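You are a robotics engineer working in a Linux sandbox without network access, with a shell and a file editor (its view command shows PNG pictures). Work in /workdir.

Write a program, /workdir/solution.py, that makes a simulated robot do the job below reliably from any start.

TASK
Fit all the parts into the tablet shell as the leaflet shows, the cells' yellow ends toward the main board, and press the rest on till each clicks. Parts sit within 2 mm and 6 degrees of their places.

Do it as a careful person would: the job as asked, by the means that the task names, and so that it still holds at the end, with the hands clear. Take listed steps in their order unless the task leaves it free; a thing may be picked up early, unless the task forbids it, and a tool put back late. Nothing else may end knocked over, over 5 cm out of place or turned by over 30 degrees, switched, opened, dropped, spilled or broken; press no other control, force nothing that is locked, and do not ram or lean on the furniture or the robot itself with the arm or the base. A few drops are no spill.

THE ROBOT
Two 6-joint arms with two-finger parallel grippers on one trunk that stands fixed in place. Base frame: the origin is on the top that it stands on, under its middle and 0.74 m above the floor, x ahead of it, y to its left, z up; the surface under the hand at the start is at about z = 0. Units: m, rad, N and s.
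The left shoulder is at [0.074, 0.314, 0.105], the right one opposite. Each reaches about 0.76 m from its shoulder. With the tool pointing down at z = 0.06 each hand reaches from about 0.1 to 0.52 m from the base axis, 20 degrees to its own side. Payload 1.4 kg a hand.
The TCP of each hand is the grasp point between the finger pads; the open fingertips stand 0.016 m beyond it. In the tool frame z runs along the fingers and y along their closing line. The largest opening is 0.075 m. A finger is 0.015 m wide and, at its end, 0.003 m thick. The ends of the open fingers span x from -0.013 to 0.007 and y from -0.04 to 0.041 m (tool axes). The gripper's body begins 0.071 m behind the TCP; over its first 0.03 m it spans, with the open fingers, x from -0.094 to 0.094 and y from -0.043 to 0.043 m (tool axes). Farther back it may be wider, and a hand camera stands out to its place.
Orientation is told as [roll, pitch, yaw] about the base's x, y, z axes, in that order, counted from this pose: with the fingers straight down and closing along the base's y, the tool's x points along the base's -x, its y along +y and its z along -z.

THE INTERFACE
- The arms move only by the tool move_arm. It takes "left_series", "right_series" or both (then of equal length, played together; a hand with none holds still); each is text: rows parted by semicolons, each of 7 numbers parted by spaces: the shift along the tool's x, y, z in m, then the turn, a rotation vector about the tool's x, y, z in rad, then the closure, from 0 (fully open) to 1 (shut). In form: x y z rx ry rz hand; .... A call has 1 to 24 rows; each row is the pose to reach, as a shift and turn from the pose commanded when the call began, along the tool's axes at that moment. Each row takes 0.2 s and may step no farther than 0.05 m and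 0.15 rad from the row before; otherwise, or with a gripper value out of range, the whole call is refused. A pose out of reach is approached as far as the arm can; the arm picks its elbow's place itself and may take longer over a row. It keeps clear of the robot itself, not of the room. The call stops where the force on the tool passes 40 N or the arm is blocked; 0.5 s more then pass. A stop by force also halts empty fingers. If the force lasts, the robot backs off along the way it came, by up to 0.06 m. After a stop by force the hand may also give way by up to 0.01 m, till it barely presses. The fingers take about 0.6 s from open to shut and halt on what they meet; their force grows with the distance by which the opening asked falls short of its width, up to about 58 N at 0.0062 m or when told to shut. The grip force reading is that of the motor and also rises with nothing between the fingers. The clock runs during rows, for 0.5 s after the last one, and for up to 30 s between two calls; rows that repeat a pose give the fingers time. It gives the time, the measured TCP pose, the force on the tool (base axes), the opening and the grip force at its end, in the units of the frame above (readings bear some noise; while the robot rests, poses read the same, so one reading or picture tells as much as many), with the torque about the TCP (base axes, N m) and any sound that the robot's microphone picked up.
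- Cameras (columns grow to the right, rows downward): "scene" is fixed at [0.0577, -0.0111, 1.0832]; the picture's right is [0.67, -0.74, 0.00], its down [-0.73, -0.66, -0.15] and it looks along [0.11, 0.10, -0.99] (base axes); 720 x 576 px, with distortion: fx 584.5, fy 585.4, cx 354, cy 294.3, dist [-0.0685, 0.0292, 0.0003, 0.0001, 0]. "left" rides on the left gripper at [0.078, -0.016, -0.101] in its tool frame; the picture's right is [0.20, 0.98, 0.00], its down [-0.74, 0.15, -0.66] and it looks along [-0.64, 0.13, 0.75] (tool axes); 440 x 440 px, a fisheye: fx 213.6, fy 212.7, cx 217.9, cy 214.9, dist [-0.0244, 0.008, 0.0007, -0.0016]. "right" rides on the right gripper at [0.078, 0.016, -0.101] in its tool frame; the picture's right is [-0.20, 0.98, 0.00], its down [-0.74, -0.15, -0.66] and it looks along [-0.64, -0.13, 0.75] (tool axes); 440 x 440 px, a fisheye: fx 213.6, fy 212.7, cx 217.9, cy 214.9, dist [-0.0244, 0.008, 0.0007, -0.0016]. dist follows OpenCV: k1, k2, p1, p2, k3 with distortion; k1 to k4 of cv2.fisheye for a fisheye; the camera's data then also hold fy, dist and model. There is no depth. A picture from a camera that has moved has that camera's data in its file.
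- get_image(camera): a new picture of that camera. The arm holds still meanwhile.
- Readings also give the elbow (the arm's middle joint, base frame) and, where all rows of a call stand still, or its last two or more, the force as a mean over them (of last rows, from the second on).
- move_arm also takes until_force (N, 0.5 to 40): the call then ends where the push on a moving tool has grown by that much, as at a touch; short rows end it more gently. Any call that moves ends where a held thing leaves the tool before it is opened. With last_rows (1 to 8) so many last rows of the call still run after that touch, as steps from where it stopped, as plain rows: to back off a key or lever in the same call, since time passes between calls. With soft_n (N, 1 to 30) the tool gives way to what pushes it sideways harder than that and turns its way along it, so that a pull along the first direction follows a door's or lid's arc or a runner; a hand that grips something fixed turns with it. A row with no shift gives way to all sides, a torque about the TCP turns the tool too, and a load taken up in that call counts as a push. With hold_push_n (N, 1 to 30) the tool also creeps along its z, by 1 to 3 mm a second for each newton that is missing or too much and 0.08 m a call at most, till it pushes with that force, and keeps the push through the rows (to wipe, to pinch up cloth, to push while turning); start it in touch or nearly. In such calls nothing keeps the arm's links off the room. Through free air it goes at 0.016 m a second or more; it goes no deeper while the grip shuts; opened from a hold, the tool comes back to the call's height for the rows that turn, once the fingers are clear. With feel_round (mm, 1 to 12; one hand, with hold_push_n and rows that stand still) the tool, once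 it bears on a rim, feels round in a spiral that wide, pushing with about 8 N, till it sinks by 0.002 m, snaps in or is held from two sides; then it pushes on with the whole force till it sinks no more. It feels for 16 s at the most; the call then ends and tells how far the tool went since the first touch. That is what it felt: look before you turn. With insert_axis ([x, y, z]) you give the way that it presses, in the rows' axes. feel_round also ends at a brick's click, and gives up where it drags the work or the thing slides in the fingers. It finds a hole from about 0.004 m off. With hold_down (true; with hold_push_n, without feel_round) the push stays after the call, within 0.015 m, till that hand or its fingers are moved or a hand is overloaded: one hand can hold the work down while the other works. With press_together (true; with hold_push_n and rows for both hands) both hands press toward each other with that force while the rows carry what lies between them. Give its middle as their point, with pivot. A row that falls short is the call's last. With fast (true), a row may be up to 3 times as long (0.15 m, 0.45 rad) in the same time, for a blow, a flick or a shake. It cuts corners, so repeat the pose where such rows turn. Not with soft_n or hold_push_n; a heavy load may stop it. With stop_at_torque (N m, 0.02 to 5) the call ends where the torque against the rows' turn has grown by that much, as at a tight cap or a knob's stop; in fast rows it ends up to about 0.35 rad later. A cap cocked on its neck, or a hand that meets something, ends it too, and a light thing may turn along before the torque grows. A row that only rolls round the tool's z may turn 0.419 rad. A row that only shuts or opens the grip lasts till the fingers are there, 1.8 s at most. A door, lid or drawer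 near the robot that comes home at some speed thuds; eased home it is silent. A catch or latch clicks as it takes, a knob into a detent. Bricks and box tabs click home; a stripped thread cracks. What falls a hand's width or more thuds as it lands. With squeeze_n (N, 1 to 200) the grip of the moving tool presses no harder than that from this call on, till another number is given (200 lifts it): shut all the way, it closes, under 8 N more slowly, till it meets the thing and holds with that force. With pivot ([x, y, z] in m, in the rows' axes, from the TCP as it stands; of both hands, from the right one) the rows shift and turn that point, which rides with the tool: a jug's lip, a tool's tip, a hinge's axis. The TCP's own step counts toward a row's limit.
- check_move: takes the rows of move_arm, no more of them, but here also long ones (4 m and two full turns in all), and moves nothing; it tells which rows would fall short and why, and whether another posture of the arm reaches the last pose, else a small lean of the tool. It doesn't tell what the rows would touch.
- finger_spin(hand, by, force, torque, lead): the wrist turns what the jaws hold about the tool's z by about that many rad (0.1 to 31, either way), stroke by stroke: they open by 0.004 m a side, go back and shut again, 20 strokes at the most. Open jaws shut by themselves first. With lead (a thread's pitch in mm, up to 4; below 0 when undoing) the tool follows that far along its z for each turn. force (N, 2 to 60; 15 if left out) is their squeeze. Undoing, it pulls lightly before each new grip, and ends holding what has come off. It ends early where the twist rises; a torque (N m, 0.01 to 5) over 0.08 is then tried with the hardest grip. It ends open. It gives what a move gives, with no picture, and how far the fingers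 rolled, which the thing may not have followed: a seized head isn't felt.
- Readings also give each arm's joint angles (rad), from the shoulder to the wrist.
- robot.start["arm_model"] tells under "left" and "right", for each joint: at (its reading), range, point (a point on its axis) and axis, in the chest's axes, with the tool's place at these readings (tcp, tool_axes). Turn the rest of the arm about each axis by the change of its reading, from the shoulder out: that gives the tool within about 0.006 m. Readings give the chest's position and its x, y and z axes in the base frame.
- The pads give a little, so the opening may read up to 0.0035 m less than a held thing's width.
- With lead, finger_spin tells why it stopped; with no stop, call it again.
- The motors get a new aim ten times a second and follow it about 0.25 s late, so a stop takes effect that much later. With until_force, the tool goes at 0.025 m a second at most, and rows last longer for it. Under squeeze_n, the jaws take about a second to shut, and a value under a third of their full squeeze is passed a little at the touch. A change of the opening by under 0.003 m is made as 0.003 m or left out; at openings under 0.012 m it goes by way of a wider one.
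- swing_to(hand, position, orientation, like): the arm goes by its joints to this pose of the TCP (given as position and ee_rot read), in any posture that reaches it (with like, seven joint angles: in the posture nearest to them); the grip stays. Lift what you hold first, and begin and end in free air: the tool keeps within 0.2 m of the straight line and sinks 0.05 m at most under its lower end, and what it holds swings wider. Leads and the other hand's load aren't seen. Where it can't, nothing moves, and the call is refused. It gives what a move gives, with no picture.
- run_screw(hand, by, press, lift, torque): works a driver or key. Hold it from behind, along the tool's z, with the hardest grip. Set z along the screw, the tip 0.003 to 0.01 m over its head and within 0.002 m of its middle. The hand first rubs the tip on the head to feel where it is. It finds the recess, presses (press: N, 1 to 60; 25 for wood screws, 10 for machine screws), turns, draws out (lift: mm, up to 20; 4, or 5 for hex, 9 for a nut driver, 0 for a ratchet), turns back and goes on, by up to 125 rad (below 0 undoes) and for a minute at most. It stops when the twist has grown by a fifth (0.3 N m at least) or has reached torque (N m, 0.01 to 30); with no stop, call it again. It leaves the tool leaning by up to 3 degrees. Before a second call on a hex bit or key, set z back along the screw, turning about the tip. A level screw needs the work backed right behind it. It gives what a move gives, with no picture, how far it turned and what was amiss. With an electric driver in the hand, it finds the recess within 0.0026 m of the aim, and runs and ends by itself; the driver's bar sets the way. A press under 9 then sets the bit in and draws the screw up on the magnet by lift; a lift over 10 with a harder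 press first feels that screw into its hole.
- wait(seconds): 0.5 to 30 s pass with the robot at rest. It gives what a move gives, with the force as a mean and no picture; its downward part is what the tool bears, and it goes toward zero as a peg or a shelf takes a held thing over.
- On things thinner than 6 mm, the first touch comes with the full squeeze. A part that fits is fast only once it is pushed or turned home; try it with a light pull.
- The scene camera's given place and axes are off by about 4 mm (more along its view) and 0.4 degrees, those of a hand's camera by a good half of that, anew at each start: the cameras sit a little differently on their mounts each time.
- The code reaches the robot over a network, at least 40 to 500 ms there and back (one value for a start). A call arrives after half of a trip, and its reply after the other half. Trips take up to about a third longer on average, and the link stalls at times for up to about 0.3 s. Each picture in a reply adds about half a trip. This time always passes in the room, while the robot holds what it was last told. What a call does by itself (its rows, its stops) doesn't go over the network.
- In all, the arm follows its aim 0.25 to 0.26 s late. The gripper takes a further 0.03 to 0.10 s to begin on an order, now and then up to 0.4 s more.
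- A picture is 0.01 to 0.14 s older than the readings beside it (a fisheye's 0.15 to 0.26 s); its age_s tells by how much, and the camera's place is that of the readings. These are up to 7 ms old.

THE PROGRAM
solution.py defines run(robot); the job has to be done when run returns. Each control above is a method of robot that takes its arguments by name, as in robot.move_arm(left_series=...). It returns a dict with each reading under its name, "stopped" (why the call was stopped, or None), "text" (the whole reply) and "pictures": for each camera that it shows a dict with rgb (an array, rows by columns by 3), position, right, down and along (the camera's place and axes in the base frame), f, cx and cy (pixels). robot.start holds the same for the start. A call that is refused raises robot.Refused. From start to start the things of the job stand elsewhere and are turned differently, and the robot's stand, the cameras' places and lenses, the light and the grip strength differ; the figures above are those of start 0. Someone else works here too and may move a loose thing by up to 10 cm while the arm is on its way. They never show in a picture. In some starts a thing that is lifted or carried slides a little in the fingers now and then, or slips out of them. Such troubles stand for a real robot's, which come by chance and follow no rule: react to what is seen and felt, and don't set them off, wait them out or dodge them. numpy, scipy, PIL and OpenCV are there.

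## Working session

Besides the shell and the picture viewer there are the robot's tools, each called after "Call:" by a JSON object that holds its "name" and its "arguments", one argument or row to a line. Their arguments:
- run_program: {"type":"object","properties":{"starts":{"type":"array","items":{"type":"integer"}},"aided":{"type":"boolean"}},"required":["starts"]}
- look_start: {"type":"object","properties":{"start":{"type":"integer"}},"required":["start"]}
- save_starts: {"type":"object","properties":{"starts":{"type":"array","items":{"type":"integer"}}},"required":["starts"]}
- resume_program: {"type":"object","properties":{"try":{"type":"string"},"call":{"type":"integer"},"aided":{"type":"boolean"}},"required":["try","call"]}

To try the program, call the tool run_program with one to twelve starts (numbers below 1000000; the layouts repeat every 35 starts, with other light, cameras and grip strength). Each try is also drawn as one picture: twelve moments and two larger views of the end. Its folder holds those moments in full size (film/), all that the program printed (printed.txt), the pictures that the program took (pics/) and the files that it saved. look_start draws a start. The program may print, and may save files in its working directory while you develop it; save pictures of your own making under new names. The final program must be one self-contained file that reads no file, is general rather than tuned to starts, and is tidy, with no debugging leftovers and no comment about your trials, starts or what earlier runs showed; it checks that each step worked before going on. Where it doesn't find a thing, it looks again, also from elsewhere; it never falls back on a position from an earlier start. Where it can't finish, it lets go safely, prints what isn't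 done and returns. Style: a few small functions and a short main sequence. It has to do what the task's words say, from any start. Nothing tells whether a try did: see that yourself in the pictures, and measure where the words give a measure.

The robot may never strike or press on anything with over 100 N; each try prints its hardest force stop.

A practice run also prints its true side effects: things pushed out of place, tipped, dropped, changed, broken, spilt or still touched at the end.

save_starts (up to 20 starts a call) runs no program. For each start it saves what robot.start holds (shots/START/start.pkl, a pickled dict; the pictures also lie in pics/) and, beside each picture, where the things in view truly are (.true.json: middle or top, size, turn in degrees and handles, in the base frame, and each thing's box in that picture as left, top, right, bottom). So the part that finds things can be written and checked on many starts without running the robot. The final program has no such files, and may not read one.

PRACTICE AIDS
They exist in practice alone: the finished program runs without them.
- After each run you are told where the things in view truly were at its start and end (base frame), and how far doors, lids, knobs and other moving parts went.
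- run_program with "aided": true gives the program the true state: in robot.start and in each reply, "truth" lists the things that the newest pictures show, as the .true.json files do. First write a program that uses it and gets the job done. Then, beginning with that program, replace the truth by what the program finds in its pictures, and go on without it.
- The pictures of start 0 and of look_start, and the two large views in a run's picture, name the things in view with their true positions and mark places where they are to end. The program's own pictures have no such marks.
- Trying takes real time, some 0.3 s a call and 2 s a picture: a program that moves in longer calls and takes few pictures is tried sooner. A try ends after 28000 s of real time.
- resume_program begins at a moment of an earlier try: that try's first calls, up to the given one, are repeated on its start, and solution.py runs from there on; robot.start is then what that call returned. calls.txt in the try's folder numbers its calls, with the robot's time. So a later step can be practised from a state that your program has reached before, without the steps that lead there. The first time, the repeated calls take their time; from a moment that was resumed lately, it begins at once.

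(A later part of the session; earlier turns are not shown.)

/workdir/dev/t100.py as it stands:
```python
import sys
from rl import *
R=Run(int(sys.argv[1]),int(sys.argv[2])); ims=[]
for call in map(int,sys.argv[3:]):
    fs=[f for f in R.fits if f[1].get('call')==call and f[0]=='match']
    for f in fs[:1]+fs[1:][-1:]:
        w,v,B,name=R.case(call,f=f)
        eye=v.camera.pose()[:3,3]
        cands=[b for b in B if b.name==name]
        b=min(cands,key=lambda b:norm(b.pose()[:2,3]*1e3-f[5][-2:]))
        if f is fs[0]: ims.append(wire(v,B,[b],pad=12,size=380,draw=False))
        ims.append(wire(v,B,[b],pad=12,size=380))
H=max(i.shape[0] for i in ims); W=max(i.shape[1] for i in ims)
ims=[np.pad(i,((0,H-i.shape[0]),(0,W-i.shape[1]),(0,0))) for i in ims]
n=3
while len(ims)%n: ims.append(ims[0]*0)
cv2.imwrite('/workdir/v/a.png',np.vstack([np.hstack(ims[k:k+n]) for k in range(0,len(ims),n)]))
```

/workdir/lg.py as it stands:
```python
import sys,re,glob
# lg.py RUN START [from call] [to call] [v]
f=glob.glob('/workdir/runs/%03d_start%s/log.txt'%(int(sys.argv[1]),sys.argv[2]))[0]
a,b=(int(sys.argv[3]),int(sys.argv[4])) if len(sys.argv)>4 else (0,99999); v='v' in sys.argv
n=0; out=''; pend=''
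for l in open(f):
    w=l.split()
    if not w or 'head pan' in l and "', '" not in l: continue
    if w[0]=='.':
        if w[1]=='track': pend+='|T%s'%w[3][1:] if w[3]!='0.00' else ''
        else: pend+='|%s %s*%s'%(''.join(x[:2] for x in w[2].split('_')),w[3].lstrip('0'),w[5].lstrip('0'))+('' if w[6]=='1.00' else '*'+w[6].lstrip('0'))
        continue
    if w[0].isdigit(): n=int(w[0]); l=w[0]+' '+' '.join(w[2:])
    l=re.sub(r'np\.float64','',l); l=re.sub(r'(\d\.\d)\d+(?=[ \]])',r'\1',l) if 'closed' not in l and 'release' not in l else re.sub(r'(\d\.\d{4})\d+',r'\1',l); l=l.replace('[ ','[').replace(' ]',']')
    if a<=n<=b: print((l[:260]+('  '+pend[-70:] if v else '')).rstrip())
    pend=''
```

Call:
{"name": "run_program", "arguments": {
  "starts": [322,315,323,324,325,327],
  "aided": true
}}

```text
start 322: the program ran to its end; ended at 1166 s after 960 calls; force stops 0; side effects: none; picture: runs/044_start322/film.png
truly, at the start (base frame, m): battery cell middle [0.423, -0.077, 0.006], turned 64.0 degrees; battery cell middle [0.214, -0.029, 0.006], turned 174.0 degrees; main board middle [0.358, -0.387, 0.014], turned 86.0 degrees; short ribbon middle [0.216, -0.373, 0.013], turned -90.0 degrees; short ribbon middle [0.216, -0.417, 0.013], turned -90.0 degrees; speaker box middle [0.241, 0.247, 0.015], turned -69.0 degrees; speaker box middle [0.257, 0.206, 0.015], turned -69.0 degrees; speaker box middle [0.272, 0.165, 0.015], turned -69.0 degrees; speaker box middle [0.287, 0.123, 0.015], turned -69.0 degrees; large camera middle [0.199, 0.161, 0.015], turned -69.0 degrees; small camera middle [0.216, 0.114, 0.015], turned -69.0 degrees; vibration motor middle [0.181, 0.207, 0.014], turned -69.0 degrees; charging board middle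 [0.215, -0.307, 0.014], turned 90.0 degrees; long ribbon middle [0.351, -0.421, 0.013], turned -90.0 degrees; long shield can middle [0.284, -0.36, 0.013], turned -90.0 degrees; short shield can middle [0.283, -0.3, 0.013], turned -90.0 degrees
truly, at the end (base frame, m): battery cell middle [0.301, -0.15, 0.02], turned -90.0 degrees; battery cell middle [0.301, -0.07, 0.02], turned -90.0 degrees; main board middle [0.363, -0.11, 0.021], turned -90.0 degrees; short ribbon middle [0.34, -0.07, 0.024], turned -90.0 degrees; short ribbon middle [0.34, -0.15, 0.024], turned -90.0 degrees; speaker box middle [0.363, -0.209, 0.021], turned -91.0 degrees; speaker box middle [0.267, -0.209, 0.021], turned -89.0 degrees; speaker box middle [0.363, -0.011, 0.021], turned -90.0 degrees; speaker box middle [0.267, -0.011, 0.021], turned -90.0 degrees; large camera middle [0.365, -0.04, 0.021], turned -90.0 degrees; small camera middle [0.365, -0.18, 0.02], turned -90.0 degrees; vibration motor middle [0.315, -0.011, 0.02], turned -89.0 degrees; charging board middle [0.248, -0.11, 0.02], turned -90.0 degrees; long ribbon middle [0.302, -0.11, 0.024], turned -90.0 degrees; short shield can middle [0.369, -0.132, 0.023], turned -90.0 degrees; copper heat spreader middle [0.369, -0.107, 0.024], turned -90.0 degrees

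start 315: the program ran to its end; ended at 1390 s after 942 calls; force stops 0; side effects: none; picture: runs/044_start315/film.png
truly, at the start (base frame, m): battery cell middle [0.433, 0.047, 0.002], turned 119.0 degrees; battery cell middle [0.334, 0.469, 0.009], turned -56.0 degrees; main board middle [0.17, -0.243, 0.006], turned 61.0 degrees; short ribbon middle [0.231, -0.194, 0.013], turned -108.0 degrees; short ribbon middle [0.217, -0.236, 0.013], turned -108.0 degrees; speaker box middle [0.255, 0.44, 0.015], turned -96.0 degrees; speaker box middle [0.251, 0.396, 0.015], turned -96.0 degrees; speaker box middle [0.246, 0.352, 0.015], turned -96.0 degrees; speaker box middle [0.242, 0.308, 0.015], turned -96.0 degrees; large camera middle [0.179, 0.381, 0.015], turned -96.0 degrees; small camera middle [0.174, 0.331, 0.015], turned -96.0 degrees; vibration motor middle [0.184, 0.431, 0.014], turned -96.0 degrees; charging board middle [0.251, -0.131, 0.014], turned 72.0 degrees; long ribbon middle [0.345, -0.281, 0.013], turned -108.0 degrees; long shield can middle [0.3, -0.203, 0.013], turned -108.0 degrees; short shield can middle [0.318, -0.146, 0.013], turned -108.0 degrees
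truly, at the end (base frame, m): battery cell middle [0.301, 0.05, 0.02], turned -90.0 degrees; battery cell middle [0.301, 0.13, 0.02], turned -90.0 degrees; main board middle [0.363, 0.09, 0.021], turned -90.0 degrees; short ribbon middle [0.34, 0.05, 0.024], turned -88.0 degrees; short ribbon middle [0.341, 0.13, 0.024], turned -90.0 degrees; speaker box middle [0.363, -0.009, 0.021], turned -90.0 degrees; speaker box middle [0.267, -0.009, 0.021], turned -90.0 degrees; speaker box middle [0.363, 0.189, 0.021], turned -90.0 degrees; speaker box middle [0.267, 0.189, 0.021], turned -90.0 degrees; large camera middle [0.365, 0.16, 0.021], turned -90.0 degrees; small camera middle [0.365, 0.02, 0.02], turned -90.0 degrees; vibration motor middle [0.315, 0.189, 0.02], turned -90.0 degrees; charging board middle [0.248, 0.09, 0.02], turned -89.0 degrees; long ribbon middle [0.302, 0.09, 0.024], turned -90.0 degrees; long shield can middle [0.369, 0.114, 0.023], turned -92.0 degrees; short shield can middle [0.369, 0.068, 0.023], turned -90.0 degrees

start 323: the program ran to its end; ended at 1039 s after 750 calls; force stops 0; side effects: none; picture: runs/044_start323/film.png
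truly, at the start (base frame, m): battery cell middle [0.306, 0.221, 0.006], turned -41.0 degrees; battery cell middle [0.098, 0.093, 0.002], turned -120.0 degrees; main board middle [0.297, -0.656, 0.002], turned 53.0 degrees; short ribbon middle [0.235, -0.47, 0.013], turned -90.0 degrees; short ribbon middle [0.235, -0.514, 0.013], turned -90.0 degrees; speaker box middle [0.319, 0.1, 0.015], turned -93.0 degrees; speaker box middle [0.316, 0.056, 0.015], turned -93.0 degrees; speaker box middle [0.314, 0.012, 0.015], turned -93.0 degrees; speaker box middle [0.311, -0.032, 0.015], turned -93.0 degrees; large camera middle [0.245, 0.038, 0.015], turned -93.0 degrees; small camera middle [0.242, -0.012, 0.015], turned -93.0 degrees; vibration motor middle [0.248, 0.088, 0.014], turned -93.0 degrees; charging board middle [0.235, -0.404, 0.014], turned 90.0 degrees; long ribbon middle [0.37, -0.517, 0.013], turned -90.0 degrees; long shield can middle [0.303, -0.456, 0.013], turned -90.0 degrees; short shield can middle [0.303, -0.396, 0.013], turned -90.0 degrees
truly, at the end (base frame, m): battery cell middle [0.301, -0.17, 0.02], turned -90.0 degrees; battery cell middle [0.301, -0.25, 0.02], turned -90.0 degrees; main board middle [0.363, -0.21, 0.021], turned -90.0 degrees; short ribbon middle [0.341, -0.25, 0.024], turned -90.0 degrees; speaker box middle [0.363, -0.309, 0.021], turned -90.0 degrees; speaker box middle [0.267, -0.309, 0.021], turned -90.0 degrees; speaker box middle [0.267, -0.111, 0.021], turned -90.0 degrees; large camera middle [0.365, -0.14, 0.021], turned -90.0 degrees; small camera middle [0.365, -0.28, 0.02], turned -90.0 degrees; vibration motor middle [0.315, -0.111, 0.02], turned -89.0 degrees; charging board middle [0.248, -0.21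, 0.02], turned -90.0 degrees; long ribbon middle [0.302, -0.21, 0.024], turned -90.0 degrees; long shield can middle [0.369, -0.186, 0.023], turned -90.0 degrees; short shield can middle [0.369, -0.232, 0.023], turned -89.0 degrees; copper heat spreader middle [0.369, -0.207, 0.024], turned -91.0 degrees

start 324: the program ran to its end; ended at 869 s after 760 calls; force stops 0; side effects: none; picture: runs/044_start324/film.png
truly, at the start (base frame, m): battery cell middle [0.174, 0.169, 0.006], turned 84.0 degrees; battery cell middle [0.422, -0.015, 0.006], turned -148.0 degrees; main board middle [0.107, -0.051, 0.002], turned -114.0 degrees; short ribbon middle [0.202, -0.347, 0.013], turned -103.0 degrees; short ribbon middle [0.192, -0.39, 0.013], turned -103.0 degrees; speaker box middle [0.33, 0.301, 0.015], turned -105.0 degrees; speaker box middle [0.319, 0.258, 0.015], turned -105.0 degrees; speaker box middle [0.307, 0.216, 0.015], turned -105.0 degrees; speaker box middle [0.296, 0.173, 0.015], turned -105.0 degrees; large camera middle [0.245, 0.255, 0.015], turned -105.0 degrees; small camera middle [0.232, 0.207, 0.015], turned -105.0 degrees; vibration motor middle [0.258, 0.303, 0.014], turned -105.0 degrees; charging board middle [0.218, -0.283, 0.014], turned 77.0 degrees; long ribbon middle [0.323, -0.425, 0.013], turned -103.0 degrees; long shield can middle [0.272, -0.35, 0.013], turned -103.0 degrees; short shield can middle [0.285, -0.291, 0.013], turned -103.0 degrees
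truly, at the end (base frame, m): battery cell middle [0.301, -0.1, 0.02], turned -90.0 degrees; battery cell middle [0.301, -0.02, 0.02], turned -90.0 degrees; main board middle [0.363, -0.06, 0.021], turned -90.0 degrees; short ribbon middle [0.341, -0.1, 0.024], turned -89.0 degrees; short ribbon middle [0.34, -0.02, 0.024], turned -90.0 degrees; speaker box middle [0.267, 0.039, 0.021], turned -90.0 degrees; speaker box middle [0.363, 0.039, 0.021], turned -91.0 degrees; speaker box middle [0.267, -0.159, 0.021], turned -90.0 degrees; speaker box middle [0.363, -0.159, 0.021], turned -90.0 degrees; large camera middle [0.365, 0.01, 0.021], turned -89.0 degrees; small camera middle [0.365, -0.13, 0.02], turned -91.0 degrees; vibration motor middle [0.315, 0.039, 0.02], turned -90.0 degrees; charging board middle [0.248, -0.06, 0.02], turned -90.0 degrees; long ribbon middle [0.302, -0.06, 0.024], turned -90.0 degrees; copper heat spreader middle [0.369, -0.057, 0.024], turned -90.0 degrees

start 325: the program ran to its end; ended at 658 s after 295 calls; force stops 0; side effects: none; picture: runs/044_start325/film.png
truly, at the start (base frame, m): battery cell middle [0.119, 0.458, 0.002], turned -101.0 degrees; battery cell middle [0.16, 0.031, 0.002], turned -70.0 degrees; main board middle [0.313, -0.304, 0.002], turned 11.0 degrees; short ribbon middle [0.223, -0.17, 0.013], turned -90.0 degrees; short ribbon middle [0.223, -0.214, 0.013], turned -90.0 degrees; speaker box middle [0.339, 0.398, 0.015], turned -91.0 degrees; speaker box middle [0.338, 0.354, 0.015], turned -91.0 degrees; speaker box middle [0.337, 0.31, 0.015], turned -91.0 degrees; speaker box middle [0.336, 0.266, 0.015], turned -91.0 degrees; large camera middle [0.267, 0.334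, 0.015], turned -91.0 degrees; small camera middle [0.266, 0.284, 0.015], turned -91.0 degrees; vibration motor middle [0.268, 0.384, 0.014], turned -91.0 degrees; charging board middle [0.223, -0.104, 0.014], turned 90.0 degrees; long ribbon middle [0.358, -0.219, 0.013], turned -90.0 degrees; long shield can middle [0.291, -0.158, 0.013], turned -90.0 degrees; short shield can middle [0.291, -0.098, 0.013], turned -90.0 degrees
truly, at the end (base frame, m): battery cell middle [0.119, 0.458, 0.002], turned -101.0 degrees; battery cell middle [0.16, 0.031, 0.002], turned -70.0 degrees; main board middle [0.243, -0.322, 0.002], turned 11.0 degrees; short ribbon middle [0.223, -0.17, 0.013], turned -90.0 degrees; short ribbon middle [0.223, -0.214, 0.013], turned -90.0 degrees; speaker box middle [0.339, 0.398, 0.015], turned -91.0 degrees; speaker box middle [0.338, 0.354, 0.015], turned -91.0 degrees; speaker box middle [0.337, 0.31, 0.015], turned -91.0 degrees; speaker box middle [0.336, 0.266, 0.015], turned -91.0 degrees; large camera middle [0.267, 0.334, 0.015], turned -91.0 degrees; small camera middle [0.266, 0.284, 0.015], turned -91.0 degrees; vibration motor middle [0.268, 0.384, 0.014], turned -91.0 degrees; charging board middle [0.223, -0.104, 0.014], turned 90.0 degrees; long ribbon middle [0.358, -0.219, 0.013], turned -90.0 degrees; long shield can middle [0.291, -0.158, 0.013], turned -90.0 degrees; short shield can middle [0.291, -0.098, 0.013], turned -90.0 degrees
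Stopped, as the main board is not found. Not fitted: cell, cell, speaker, speaker, speaker, speaker, motor, large camera, small camera, main board, spreader, long can, short can, charging board, short ribbon, short ribbon, long ribbon

start 327: the program ran to its end; ended at 916 s after 829 calls; force stops 0; side effects: none; picture: runs/044_start327/film.png
truly, at the start (base frame, m): battery cell middle [0.436, 0.142, 0.002], turned 169.0 degrees; battery cell middle [0.514, 0.385, 0.002], turned 6.0 degrees; main board middle [0.144, -0.168, 0.005], turned 32.0 degrees; short ribbon middle [0.2, -0.187, 0.013], turned -93.0 degrees; short ribbon middle [0.198, -0.23, 0.013], turned -93.0 degrees; speaker box middle [0.322, 0.441, 0.015], turned -95.0 degrees; speaker box middle [0.318, 0.398, 0.015], turned -95.0 degrees; speaker box middle [0.315, 0.354, 0.015], turned -95.0 degrees; speaker box middle [0.311, 0.31, 0.015], turned -95.0 degrees; large camera middle [0.247, 0.382, 0.015], turned -95.0 degrees; small camera middle [0.243, 0.332, 0.015], turned -95.0 degrees; vibration motor middle [0.251, 0.431, 0.014], turned -95.0 degrees; charging board middle [0.204, -0.121, 0.014], turned 87.0 degrees; long ribbon middle [0.332, -0.241, 0.013], turned -93.0 degrees; long shield can middle [0.269, -0.177, 0.013], turned -93.0 degrees; short shield can middle [0.272, -0.117, 0.013], turned -93.0 degrees
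truly, at the end (base frame, m): battery cell middle [0.301, 0.13, 0.02], turned -90.0 degrees; battery cell middle [0.301, 0.05, 0.02], turned -90.0 degrees; main board middle [0.363, 0.09, 0.021], turned -90.0 degrees; short ribbon middle [0.34, 0.13, 0.024], turned -89.0 degrees; short ribbon middle [0.341, 0.05, 0.024], turned -94.0 degrees; speaker box middle [0.363, -0.009, 0.021], turned -90.0 degrees; speaker box middle [0.267, -0.009, 0.021], turned -90.0 degrees; speaker box middle [0.363, 0.189, 0.021], turned -90.0 degrees; speaker box middle [0.267, 0.189, 0.021], turned -90.0 degrees; large camera middle [0.365, 0.16, 0.021], turned -89.0 degrees; small camera middle [0.365, 0.02, 0.02], turned -90.0 degrees; vibration motor middle [0.315, 0.189, 0.02], turned -90.0 degrees; charging board middle [0.248, 0.09, 0.02], turned -91.0 degrees; long ribbon middle [0.302, 0.09, 0.024], turned -91.0 degrees; long shield can middle [0.369, 0.114, 0.023], turned -89.0 degrees; short shield can middle [0.369, 0.068, 0.023], turned -91.0 degrees
```

```bash
cd /workdir && python3 ls.py 044 | cut -c1-400; python3 lg.py 044 325 | cut -c1-170 | head -120
```

```text
315 | 7:mabo R6 !chk R7 !chk R7 c | 30:mabo R7 c | 46:mabo R7 c | 62:mabo R7 f | 71:mabo R7 f | 101:mabo R7 cdpP+ | 152:chbo R3 cdpppp+ | 208:ce L2 L2 c f movedd+ | 245:ce L2 L3 ctd+ | 356:smca chk*6 L9 cd | 600:loca R5 c f moveddpP+ | 787:shri R6 f L9 f moved f moved f | 819:shri L9 f moved f L7 c f moveddpP+ | 895:sp R4 f moved R4 c f moveddP+ END942
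322 | 72:mabo R2 cdppppspppppP+ | 182:chbo R6 cd | 284:ce R6 ctd | 426:smca R2 cdpppppP+ | 567:sp L4 cd | 592:sp R2 cdspP+ | 647:sp L5 cd | 914:sp R2 cdP+ END960
323 | 87:ce L5 cd | 491:shca R2 cd b f | 531:shca R2 b fsP+ | 712:sp R2 cdP+ END750
324 | 7:mabo R4 cdpP !pop+ | 48:chbo R5 cd | 107:ce R5~ | 266:smca L4 cd | 328:sp L2 cdspP+ | 384:sp L1 cdspP+ | 488:sp L4 cd | 724:sp R2 cdP+ END760
325 | 15:mabo R6 b f | 26:mabo R6 b f | 34:mabo R6 b f | 42:mabo R6 b f | 94:mabo L8 !chk f | 178:mabo R7 b !chk END295
327 | 15:mabo L2 !chk L2 cdppppspppppP+ | 260:laca L1 cdspP+ | 483:sp L2 cdpppppP+ | 538:loca L6 | 785:sp R4 cdpP+ END829
5 found shell score 0.9 [322.9 89.6 0.0] -89.96430568069434
6 scene [322.7 89.5 0.0] -89.96189784949908
7 found left tray score 0.8 [360.4 331.1 -0.0] -91.1430540208205
7 found right tray score 0.8 [312.3 -153.9 -0.0] -90.22178983282241
7 settled [-5.1 5.9]
7 found cell score 0.8 [168.3 29.7 0.1] -70.03839272808183
7 settled [-4.9 8.2]
7 found cell score 0.7 [127.3 455.6 -0.1] -101.52486642219316
15 settled [-4.2 18.1]
15 found main board score 0.8 [320.2 -305.0 -0.0] 10.107647508331809
15 PART main board 0
15 plan 6.3 right lean 0.0 (0, 0, np.False_) True [-60. -151.4 0.]
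22 bare 0.0031170858887811935
26 settled [-4.3 -11.9]
26 found main board score 0.9 [248.5 -322.6 0.0] 10.421348597554067
26 lies [412.0 -119.9 -18.7 -14.3 -6.4 1754.6]
26 PART main board 1
26 plan 6.7 right lean 0.1 (1, 0, np.False_) True [-60. -151.4 0.]
30 bare 0.452608880358497
34 settled [1.5 0.0]
34 found main board score 0.9 [247.5 -322.5 -0.2] 10.39977829600797
34 lies [411.9 -119.7 -19.0 -0.2 -0.1 1755.7]
34 PART main board 2
34 plan 6.7 right lean 0.1 (1, 0, np.False_) True [-60. -151.4 0.]
38 bare 0.45505123432201655
42 settled [-1.2 -1.0]
42 found main board score 0.9 [247.0 -322.6 -0.0] 10.282102537755382
42 lies [411.9 -119.8 -18.8 -3.4 0.9 1754.1]
42 PART main board 3
42 plan 6.7 right lean 0.1 (1, 0, np.False_) True [-60. -151.4 0.]
46 bare 0.4699288480108677
50 lead [246.5 -322.8 0.2]
94 found main board score 0.4 [540. 514.3 28.0] 3.749978795109328
94 lies [-429.7 171.6 8.5 42.5 142.5 1641.4]
94 PART main board 4
94 plan 8.4 left lean -0.3 (7, 0, np.False_) False [0. 48. 19.3]
99 lead [239.0 -323.9 0.0]
164 ! check_move ["right hand would fall short: row 2, 3, 4, 5, 6, 7, 8, 9, 10 (row 2: the arm would meet the robot's body; short by 0.0 m and 0.0 rad; another posture of
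178 settled [-2.3 2.4]
178 found main board score 0.9 [234.6 -324.6 -0.0] 9.61248865956197
178 lies [412.0 -119.7 -19.0 -0.3 2.5 1754.2]
178 PART main board 5
178 plan 7.4 right lean 0.1 (1, 0, np.False_) True [-60. -151.4 0.]
185 bare 0.47479195050279716
189 lead [193.4 -331.5 1.5]
195 lead [234.8 -325.8 -0.7]
239 ! check_move ['left hand would fall short: row 5, 6, 7, 8, 9, 10 (row 5: the arm would meet the other arm; short by 0.0 m and 0.0 rad; no clear posture reaches the la
295 END cpu 185.890614632
```

View /workdir/runs/044_start325/film.png

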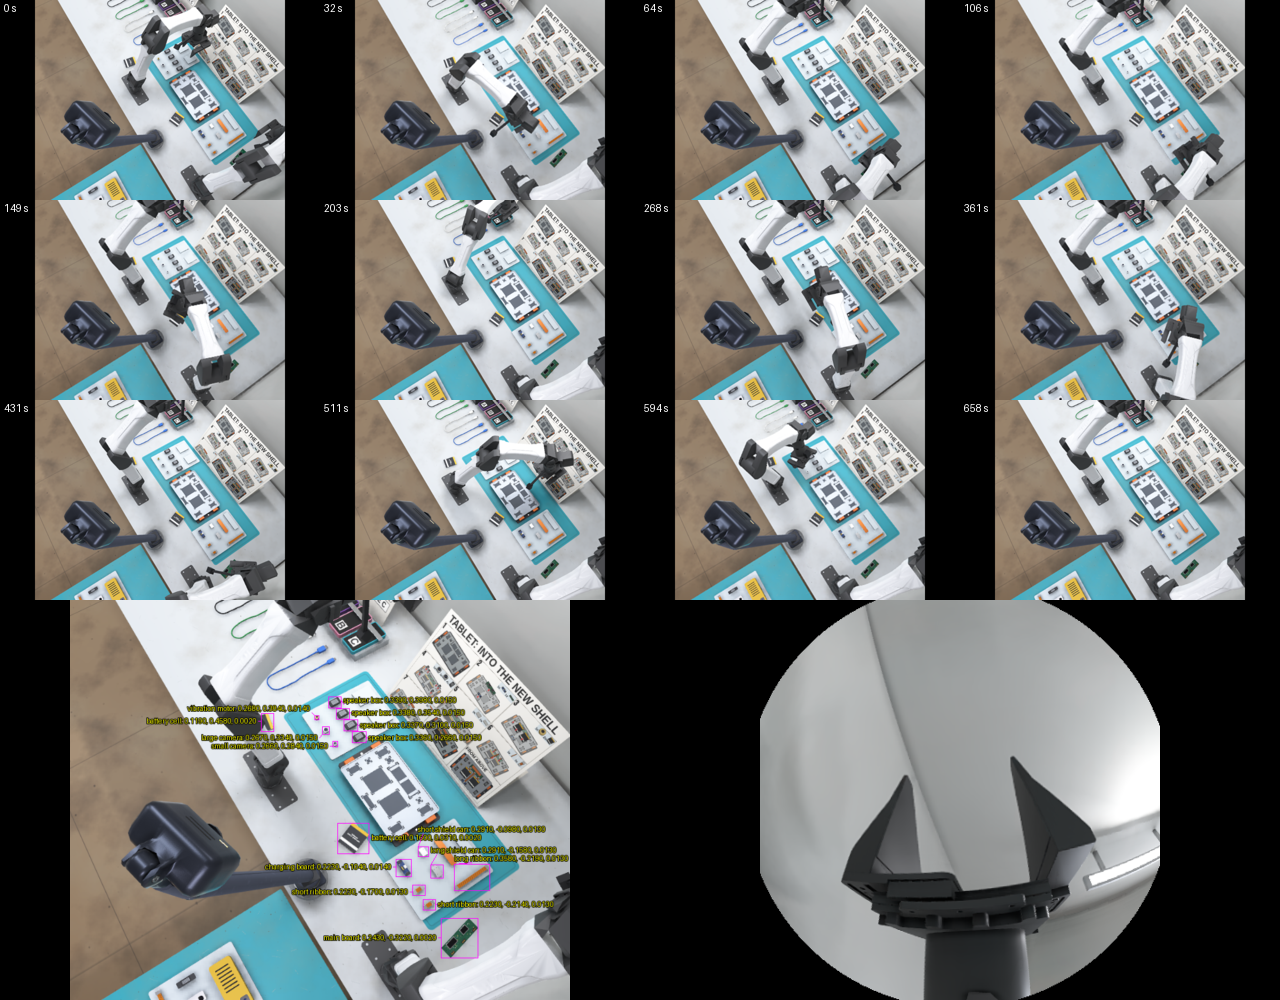

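```bash
cd /workdir && python3 lg.py 044 325 22 47 v | cut -c1-150 | head -90; cd dev && rm -f ../v/a.png; python3 t100.py 044 325 26 30 38 185 | tail -5
```

```text
22 bare 0.0031170858887811935  |T.82|mabo .21*.01*.25|mabo .19*.00|mabo .46*.11
26 settled [-4.3 -11.9]  44*.18*.00|mabo .15*.04*.54|mabo .27*.03*.00|mabo .68*.16|mabo .93*.99
26 found main board score 0.9 [248.5 -322.6 0.0] 10.421348597554067
26 lies [412.0 -119.9 -18.7 -14.3 -6.4 1754.6]
26 PART main board 1
26 plan 6.7 right lean 0.1 (1, 0, np.False_) True [-60. -151.4 0.]
30 bare 0.452608880358497  |T.79|mabo .93*.49*.40|mabo .93*.49*.40|mabo .93*.48*.40
34 settled [1.5 0.0]  07*.77|mabo .29*.05*.59|mabo .19*.04*.45|mabo .30*.05*.61|mabo .94*.98
34 found main board score 0.9 [247.5 -322.5 -0.2] 10.39977829600797
34 lies [411.9 -119.7 -19.0 -0.2 -0.1 1755.7]
34 PART main board 2
34 plan 6.7 right lean 0.1 (1, 0, np.False_) True [-60. -151.4 0.]
38 bare 0.45505123432201655  |T.82|mabo .92*.49*.47|mabo .91*.49*.47|mabo .91*.48*.47
42 settled [-1.2 -1.0]  55*.30|mabo .19*.03*.49|mabo .35*.07*.00|mabo .21*.04*.22|mabo .93*.99
42 found main board score 0.9 [247.0 -322.6 -0.0] 10.282102537755382
42 lies [411.9 -119.8 -18.8 -3.4 0.9 1754.1]
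42 PART main board 3
42 plan 6.7 right lean 0.1 (1, 0, np.False_) True [-60. -151.4 0.]
46 bare 0.4699288480108677  |T.77|mabo .94*.50*.47|mabo .86*.47*.46|mabo .85*.47*.46
```

```bash
cd /workdir && cat src/p4_vision.py
```

```text
# ---------------------------------------------------------------- fitting shapes to a picture

TAPS = np.arange(-4., 5)
SPOTS = (np.arange(-19, 19) + .5) / 3
BLUR = np.exp(-.5 * ((TAPS[:, None] - SPOTS) / .9) ** 2).astype(np.float32)
BLUR /= BLUR.sum(1, keepdims=True)
RIDGE = (BLUR[:, 1:] + BLUR[:, :-1]) / 2
BEND = np.diff(BLUR)
CROSS = np.array([(-1, 0, 0), (0, -1, 0), (0, 0, 0), (0, 1, 0), (1, 0, 0)])
STAGES = [(6, .5, (2.5, 2, 1.5, 1.2, 1, .7, .7)), (3, .25, (1, .7, .7, .5, .5)), (2, .25, (.5, .4, .4, .4))]
TRUST, SOFT, CAP, GLARE = .3, 2., 100, 205
ANY = (120, 0, 0, 70)
RANDOM = np.random.default_rng(0)


def directions(image):
    """Per pixel, the doubled angle of the edge there as a vector, at most 1 long."""
    soft = cv2.GaussianBlur(image, (0, 0), .7)
    gx, gy = cv2.Sobel(soft, -1, 1, 0) / 8, cv2.Sobel(soft, -1, 0, 1) / 8
    weight = 1 / ((gx * gx + gy * gy).sum(2) + 25)
    return np.dstack([(gx * gx - gy * gy).sum(2) * weight, 2 * (gx * gy).sum(2) * weight])


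class View:
    """A picture in brightness and two colour differences, with its lens."""

    def __init__(self, picture, camera):
        self.picture, self.camera, self.focal, self.known = picture, camera, picture['f'], None
        rgb = picture['rgb'].astype(np.float32)
        self.free = np.zeros(rgb.shape[:2], np.uint8)
        self.free[2:-2, 2:-2] = 1
        if picture['model'] == 'fisheye':
            v, u = np.indices(self.free.shape)
            gripper = (v > 290) & (abs(u - picture['cx']) < 135)
            self.free[gripper | (np.hypot(u - picture['cx'], v - picture['cy']) > 219)] = 0
        if camera.gain is None:
            light = rgb[self.free > 0]
            low, high = np.percentile(light.min(1), (60, 90))
            camera.gain = np.median(light[(low <= light.min(1)) & (light.min(1) <= high)], 0) / 182
        self.ycc = (rgb / camera.gain @ YCC.T).astype(np.float32)
        self.lines = directions(self.ycc * np.float32([1, 1.5, 1.5])) * self.free[..., None]

    def project(self, points):
        lens, (x, y, z) = self.picture, np.moveaxis(points, -1, 0)
        d = lens['dist']
        if lens['model'] == 'fisheye':
            r = np.hypot(x, y) + 1e-12
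            angle = np.minimum(np.arctan2(r, z), 1.7)
            q = angle * angle
            k = angle * (1 + q * (d[0] + q * (d[1] + q * (d[2] + q * d[3])))) / r
            u, v = x * k, y * k
        else:
            x, y = x / np.maximum(z, MM), y / np.maximum(z, MM)
            q = np.minimum(x * x + y * y, 1.2)
            k = 1 + q * (d[0] + q * (d[1] + q * d[4]))
            u = x * k + 2 * d[2] * x * y + d[3] * (q + 2 * x * x)
            v = y * k + 2 * d[3] * x * y + d[2] * (q + 2 * y * y)
        return np.stack([lens['f'] * u + lens['cx'], lens['fy'] * v + lens['cy']], -1).astype(np.float32)

    def sample(self, image, points, how=cv2.INTER_LINEAR):
        return cv2.remap(image, self.project(points), None, how)


class Sketch:
    """Solids as a camera sees them."""

    def __init__(self, view, bodies):
        self.view, self.bodies = view, bodies
        back = inv(view.camera.pose())
        self.poses = [back @ body.pose() for body in bodies]
        self.solids = [(b, solid) for b, body in enumerate(bodies) for solid in body.solids]
        self.paints = np.concatenate([[ANY]] + [solid.paint for _, solid in self.solids]).astype(np.float32)
        self.solid_of = np.concatenate([[-1]] + [[k] * len(s.paint) for k, (_, s) in enumerate(self.solids)])
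        self.body_of = np.array([b for b, _ in self.solids] + [-1])[self.solid_of]
        self.cones = []
        for b, solid in self.solids:
            corners = unit(apply(self.poses[b], solid.corners))
            axis = unit(corners.sum(0))
            self.cones.append((axis, np.arccos(min(1, (corners @ axis).min()))))

    def cast(self, rays, slack):
        """Face and depth that each ray meets; rays come in bundles slack px wide."""
        middle, rays, first = unit(rays[:, rays.shape[1] // 2]), rays.astype(np.float32), 1
        depth, face = np.full(rays.shape[:2], np.inf, np.float32), np.zeros(rays.shape[:2], int)
        for (b, solid), (axis, cone) in zip(self.solids, self.cones):
            near = np.flatnonzero(middle @ axis > np.cos(min(3, cone + slack / self.view.focal)))
            normals = solid.normals @ self.poses[b][:3, :3].T
            offsets = (solid.offsets + normals @ self.poses[b][:3, 3]).astype(np.float32)[:, None, None]
            front = offsets[:, 0, 0] < 0
            if len(near) and front.any():
                along = np.tensordot(normals.astype(np.float32), rays[near], (1, 2))
                enter = offsets[front] / np.minimum(along[front], -1e-9)
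                leave = (offsets[~front] / np.maximum(along[~front], 1e-9)).min(0)
                hit = enter.max(0)
                i, j = np.nonzero((hit < leave) & (hit < depth[near]))
                depth[near[i], j] = hit[i, j]
                face[near[i], j] = first + solid.face[front][enter[:, i, j].argmax(0)]
            first += len(solid.paint)
        return face, depth

    def trace(self, wanted):
        """Spread points over the wanted bodies' visible edges; false if there are none."""
        view = self.view
        lines = [apply(self.poses[b], s.edges[:None if self.bodies[b] in wanted else 0]) for b, s in self.solids]
        solid = np.repeat(np.arange(len(lines)), [len(line) for line in lines])
        lines = np.concatenate(lines)
        span = norm(unit(lines[:, 0]) - unit(lines[:, 1]), axis=1) * view.focal
        count = np.where(span < 1.5, 0, np.maximum(1, np.round(span / np.clip(span / 8, 3, 8)))).astype(int)
        i = np.repeat(np.arange(len(lines)), count)
        share = (np.arange(len(i)) - np.repeat(np.cumsum(count) - count, count) + .5) / count[i]
        run = lines[i, 1] - lines[i, 0]
        self.points = lines[i, 0] + run * share[:, None]
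        self.across, self.length, solid = unit(np.cross(self.points, run)), span[i] / count[i], solid[i]
        if len(solid):
            keep = view.sample(view.free, self.rays(TAPS[[0, -1]]), cv2.INTER_NEAREST).all(1)
            self.points, self.across, self.length, solid = (a[keep] for a in (self.points, self.across, self.length, solid))
        if len(solid):
            face, depth = self.cast(self.rays(np.array([-.1, .1])), 2)
            own = (self.solid_of[face] == solid[:, None]) & (abs(depth.T - norm(self.points, axis=1)).T < 2 * MM)
            keep = (face[:, 0] != face[:, 1]) & own.any(1)
            self.points, self.across, self.length, solid = (a[keep] for a in (self.points, self.across, self.length, solid))
        self.owner = np.array([b for b, _ in self.solids])[solid]
        self.used, self.which = np.unique(self.owner, return_inverse=True)
        return len(solid) > 0

    def rays(self, pixels):
        return unit(self.points)[:, None] + self.across[:, None] * pixels[:, None] / self.view.focal

    def motions(self, world):
        """How the state moves each traced body, in the camera's axes."""
        return np.concatenate([adjoint(self.poses[b]) @ world.jacobian(self.bodies[b], self.view.camera)
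                               for b in self.used])

    def slopes(self, way):
        """How those motions move each point the given way in the picture (px)."""
        rows = np.zeros((len(way), len(self.used), 6))
        scale = self.view.focal / norm(self.points, axis=1)[:, None]
        rows[np.arange(len(way)), self.which] = np.c_[way, np.cross(self.points, way)] * scale
        return rows.reshape(len(way), -1)

    def expect(self):
        """Mean colours across each edge point, and the weights of brightness and of hue."""
        face, depth = self.cast(self.rays(SPOTS), 8)
        paint = self.paints[face]
        mean = BLUR @ paint[..., :3]
        faces = BLUR @ ((face[:, :, None] == face[:, None]) * paint[..., 3:] ** 2) @ BLUR.T
        self.contrast = mean.var(1).sum(-1) + np.trace(faces, 0, 1, 2) / len(TAPS) - faces.mean((1, 2))
        front = self.body_of[np.where(depth[:, 1:] < depth[:, :-1], face[:, 1:], face[:, :-1])]
        jump = (face[:, 1:] != face[:, :-1]) * (abs(np.diff(paint[..., 0])) + paint[:, 1:, 3] + paint[:, :-1, 3])
        faces += (RIDGE * (jump * np.where(front != self.owner[:, None], 2, .1))[:, None] ** 2) @ RIDGE.T
        faces += (BEND * (SOFT * jump[:, None]) ** 2) @ BEND.T
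        shade, grain = np.exp(-.5 * ((TAPS[:, None] - TAPS) / 4) ** 2), 6 * np.eye(len(TAPS))
        level, hue = mean[..., :1], mean[..., 1:]
        bright = faces + .04 * level @ level.transpose(0, 2, 1) + .01 * level.mean(1)[:, None] ** 2 * shade + grain
        tint = .1 * faces + .05 * hue @ hue.transpose(0, 2, 1) + 9 * shade + grain
        return mean, inv(bright).astype(np.float32), inv(tint).astype(np.float32)

    def compare(self, reach, step):
        """Likelihood of each edge point lying at each shift across its edge."""
        view, (mean, bright, tint) = self.view, self.expect()
        rays = self.rays(np.arange(TAPS[0] - reach, TAPS[-1] + reach + 1e-6, step))
        along = np.cross(unit(self.points), self.across)[:, None] / view.focal
        seen = sum(view.sample(view.ycc, rays + side * along, cv2.INTER_CUBIC) for side in (-.8, .8)) / 2
        self.shifts = np.arange(-reach, reach + 1e-6, step)
        seen = seen[:, np.arange(len(self.shifts))[:, None] + np.round((TAPS - TAPS[0]) / step).astype(int)]
        miss = seen - mean[:, None]
        cost = sum(((miss[..., c] @ w) * miss[..., c]).sum(-1) for c, w in enumerate((bright, tint, tint)))
        contrast = np.minimum(seen.var(2).sum(-1), np.minimum(self.contrast / 4, CAP)[:, None])
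        self.like = ((contrast + 20) / (cost + 12)) ** 6
        self.like /= self.like.max(1, keepdims=True)
        self.colours = seen[:, len(self.shifts) // 2].mean(1), mean.mean(1)

    def pull(self, shift, sigma):
        """Slope and curvature of each point's blurred log-likelihood, outliers discounted."""
        miss = (self.shifts - shift[:, None]) / sigma
        mass = self.like * np.exp(-.5 * miss * miss)
        total = mass.sum(1) + 1e-9
        inlier = total / (total + .2 * sigma / (self.shifts[1] - self.shifts[0]) * self.like.mean(1))
        mean = (mass * miss).sum(1) / total
        self.good = inlier * np.clip(1 - (mass * miss * miss).sum(1) / total + mean * mean, .1, 1)
        return inlier * mean / sigma, self.good / sigma ** 2

    def support(self, *bodies):
        """Share of the bodies' edge points that lie on a matching edge, and their number."""
        own = np.isin(self.owner, [b for b, body in enumerate(self.bodies) if body in bodies])
        return (self.good[own] > .3).sum() / (own.sum() + 1), own.sum()

    def under(self, body):
        """For each edge point, whether a body would hide it and the pixel on either side."""
        return Sketch(self.view, [body]).cast(self.rays(np.array([-1., 0, 1])), 3)[0] > 0

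    def bareness(self, body):
        """Share of the edges under a body that show as if it weren't there."""
        hidden = self.under(body).all(1)
        return (self.good[hidden] > .3).sum() / (hidden.sum() + 2)

    def novelty(self, body, known):
        """How little of a body's match another sketch, which lacks it, explains as well."""
        shared = known.length @ (known.under(body).any(1) & (known.good > .3)) / (self.length @ (self.good > .3) + 1)
        return max(0, 1 - shared) * np.clip((.95 - known.bareness(body)) / .3, 0, 1)

    def likeness(self, body):
        """How much of the body's visible surface, and of its worst large patch, has its colours; and how much is visible."""
        view, b = self.view, self.bodies.index(body)
        corners, ticks = np.concatenate([solid.corners for solid in body.solids]), np.linspace(.05, .95, 20)
        grid = corners.min(0) + np.ptp(corners, axis=0) * [(x, y, .8) for x in ticks for y in ticks]
        rays = unit(apply(self.poses[b], grid))[:, None] + CROSS / view.focal
        face = self.cast(rays, 3)[0]
        middle, inside = face[:, 2], view.sample(view.free, rays, cv2.INTER_NEAREST).all(1)
        shown = (self.body_of[face] == b).all(1) & inside
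        if shown.sum() < 20:
            return 0, 0
        seen, face = view.sample(view.ycc, rays)[shown, 2], face[shown]
        paint, blend = self.paints[face].mean(1), self.paints[face].std(1)
        light = np.clip(seen[:, :1] / paint[:, :1], .4, 1.5)
        hue = norm(seen[:, 1:] - light * paint[:, 1:3], axis=1) - norm(blend[:, 1:3], axis=1)
        alike = hue < 10 + .4 * light[:, 0] * norm(paint[:, 1:3], axis=1)
        alike &= abs(seen[:, 0] - paint[:, 0]) < 10 + 1.8 * paint[:, 3] + .3 * paint[:, 0] + blend[:, 0]
        alike |= seen[:, 0] > GLARE
        count = np.bincount(face[:, 2])
        worst = min((np.bincount(face[:, 2], alike) / np.maximum(count, 1))[count >= 16], default=1)
        colour = ((seen * paint[:, :3])[:, 1:].sum(1).mean() + 25) / ((light * paint[:, 1:3] ** 2).sum(1).mean() + 25)
        return alike.mean() * min(1, .2 + 2 * worst) * np.clip(2 * colour, 0, 1), (self.body_of[middle] == b).mean() * inside.mean()


def rough_fit(world, sketch, state, tries=1200):
    """Draw poses from their uncertainty and close in on those whose edges run along the picture's."""
    view, motions, sight = sketch.view, sketch.motions(world), unit(sketch.points)
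    along, pixels = np.cross(sight, sketch.across), view.project(sight)
    value, vector = np.linalg.eigh(motions @ world.cov @ motions.T)
    vector, size = vector[:, value > 1e-10], np.sqrt(value[value > 1e-10])
    steps = [view.project(sight + way / view.focal) - pixels for way in (sketch.across, along)]
    flow = sum(step[:, :, None] * (sketch.slopes(way) @ (vector * size))[:, None]
               for step, way in zip(steps, (sketch.across, along))).reshape(2 * len(sight), -1)
    angle = 2 * np.arctan2(steps[1][:, 1], steps[1][:, 0])
    want = -np.c_[np.cos(angle), np.sin(angle)].astype(np.float32)
    now = vector.T @ motions @ state / size
    mean, cov, best = now, np.eye(len(now)), now[None]
    for _ in range(8):
        spread = np.sqrt((flow @ cov * flow).sum() / len(flow))
        if spread < 1:
            break
        draws = np.r_[best[:1], RANDOM.multivariate_normal(mean, cov, tries, method='eigh')]
        spots = ((draws - now) @ flow.T).reshape(len(draws), -1, 2).astype(np.float32) + pixels
        lines = cv2.GaussianBlur(view.lines, (0, 0), np.clip(spread / 4, 1, 5))
        score = np.einsum('hij,ij->h', cv2.remap(lines, spots, None, cv2.INTER_NEAREST), want)
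        best = draws[np.argsort(-score)[:tries // 50]]
        mean, cov = best.mean(0), .15 * cov + 1.2 * np.atleast_2d(np.cov(best.T))
    return world.cov @ motions.T @ (vector / size) @ best[:5].mean(0)


def fit(world, view, bodies, wanted, rough=1, stages=STAGES):
    """Update the belief so that the wanted bodies' edges match the picture; the other bodies only hide them."""
    state = np.zeros(len(world.cov))
    for stage in [None] * rough + stages:
        sketch = Sketch(view, bodies)
        if not (wanted and sketch.trace(wanted)):
            world.shift(-state)
            return None
        if stage is None:
            new = rough_fit(world, sketch, state)
        else:
            sketch.compare(*stage[:2])
            motions, slopes = sketch.motions(world), sketch.slopes(sketch.across)
            gain, now, shift = world.cov @ motions.T, motions @ state, np.zeros(len(slopes))
            prior = motions @ gain
            for sigma in stage[2]:
                slope, weight = sketch.pull(shift, sigma)
                info = TRUST * (slopes.T * weight) @ slopes
                solve = inv(np.eye(len(prior)) + info @ prior)
                answer = solve @ (TRUST * slopes.T @ (slope + weight * shift) + info @ now)
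                shift = slopes @ (prior @ answer - now)
            new = gain @ answer
        world.shift(new - state)
        state = new
    world.cov -= gain @ solve @ info @ gain.T
    world.cov = (world.cov + world.cov.T) / 2
    sketch.shift = shift
    return sketch
```

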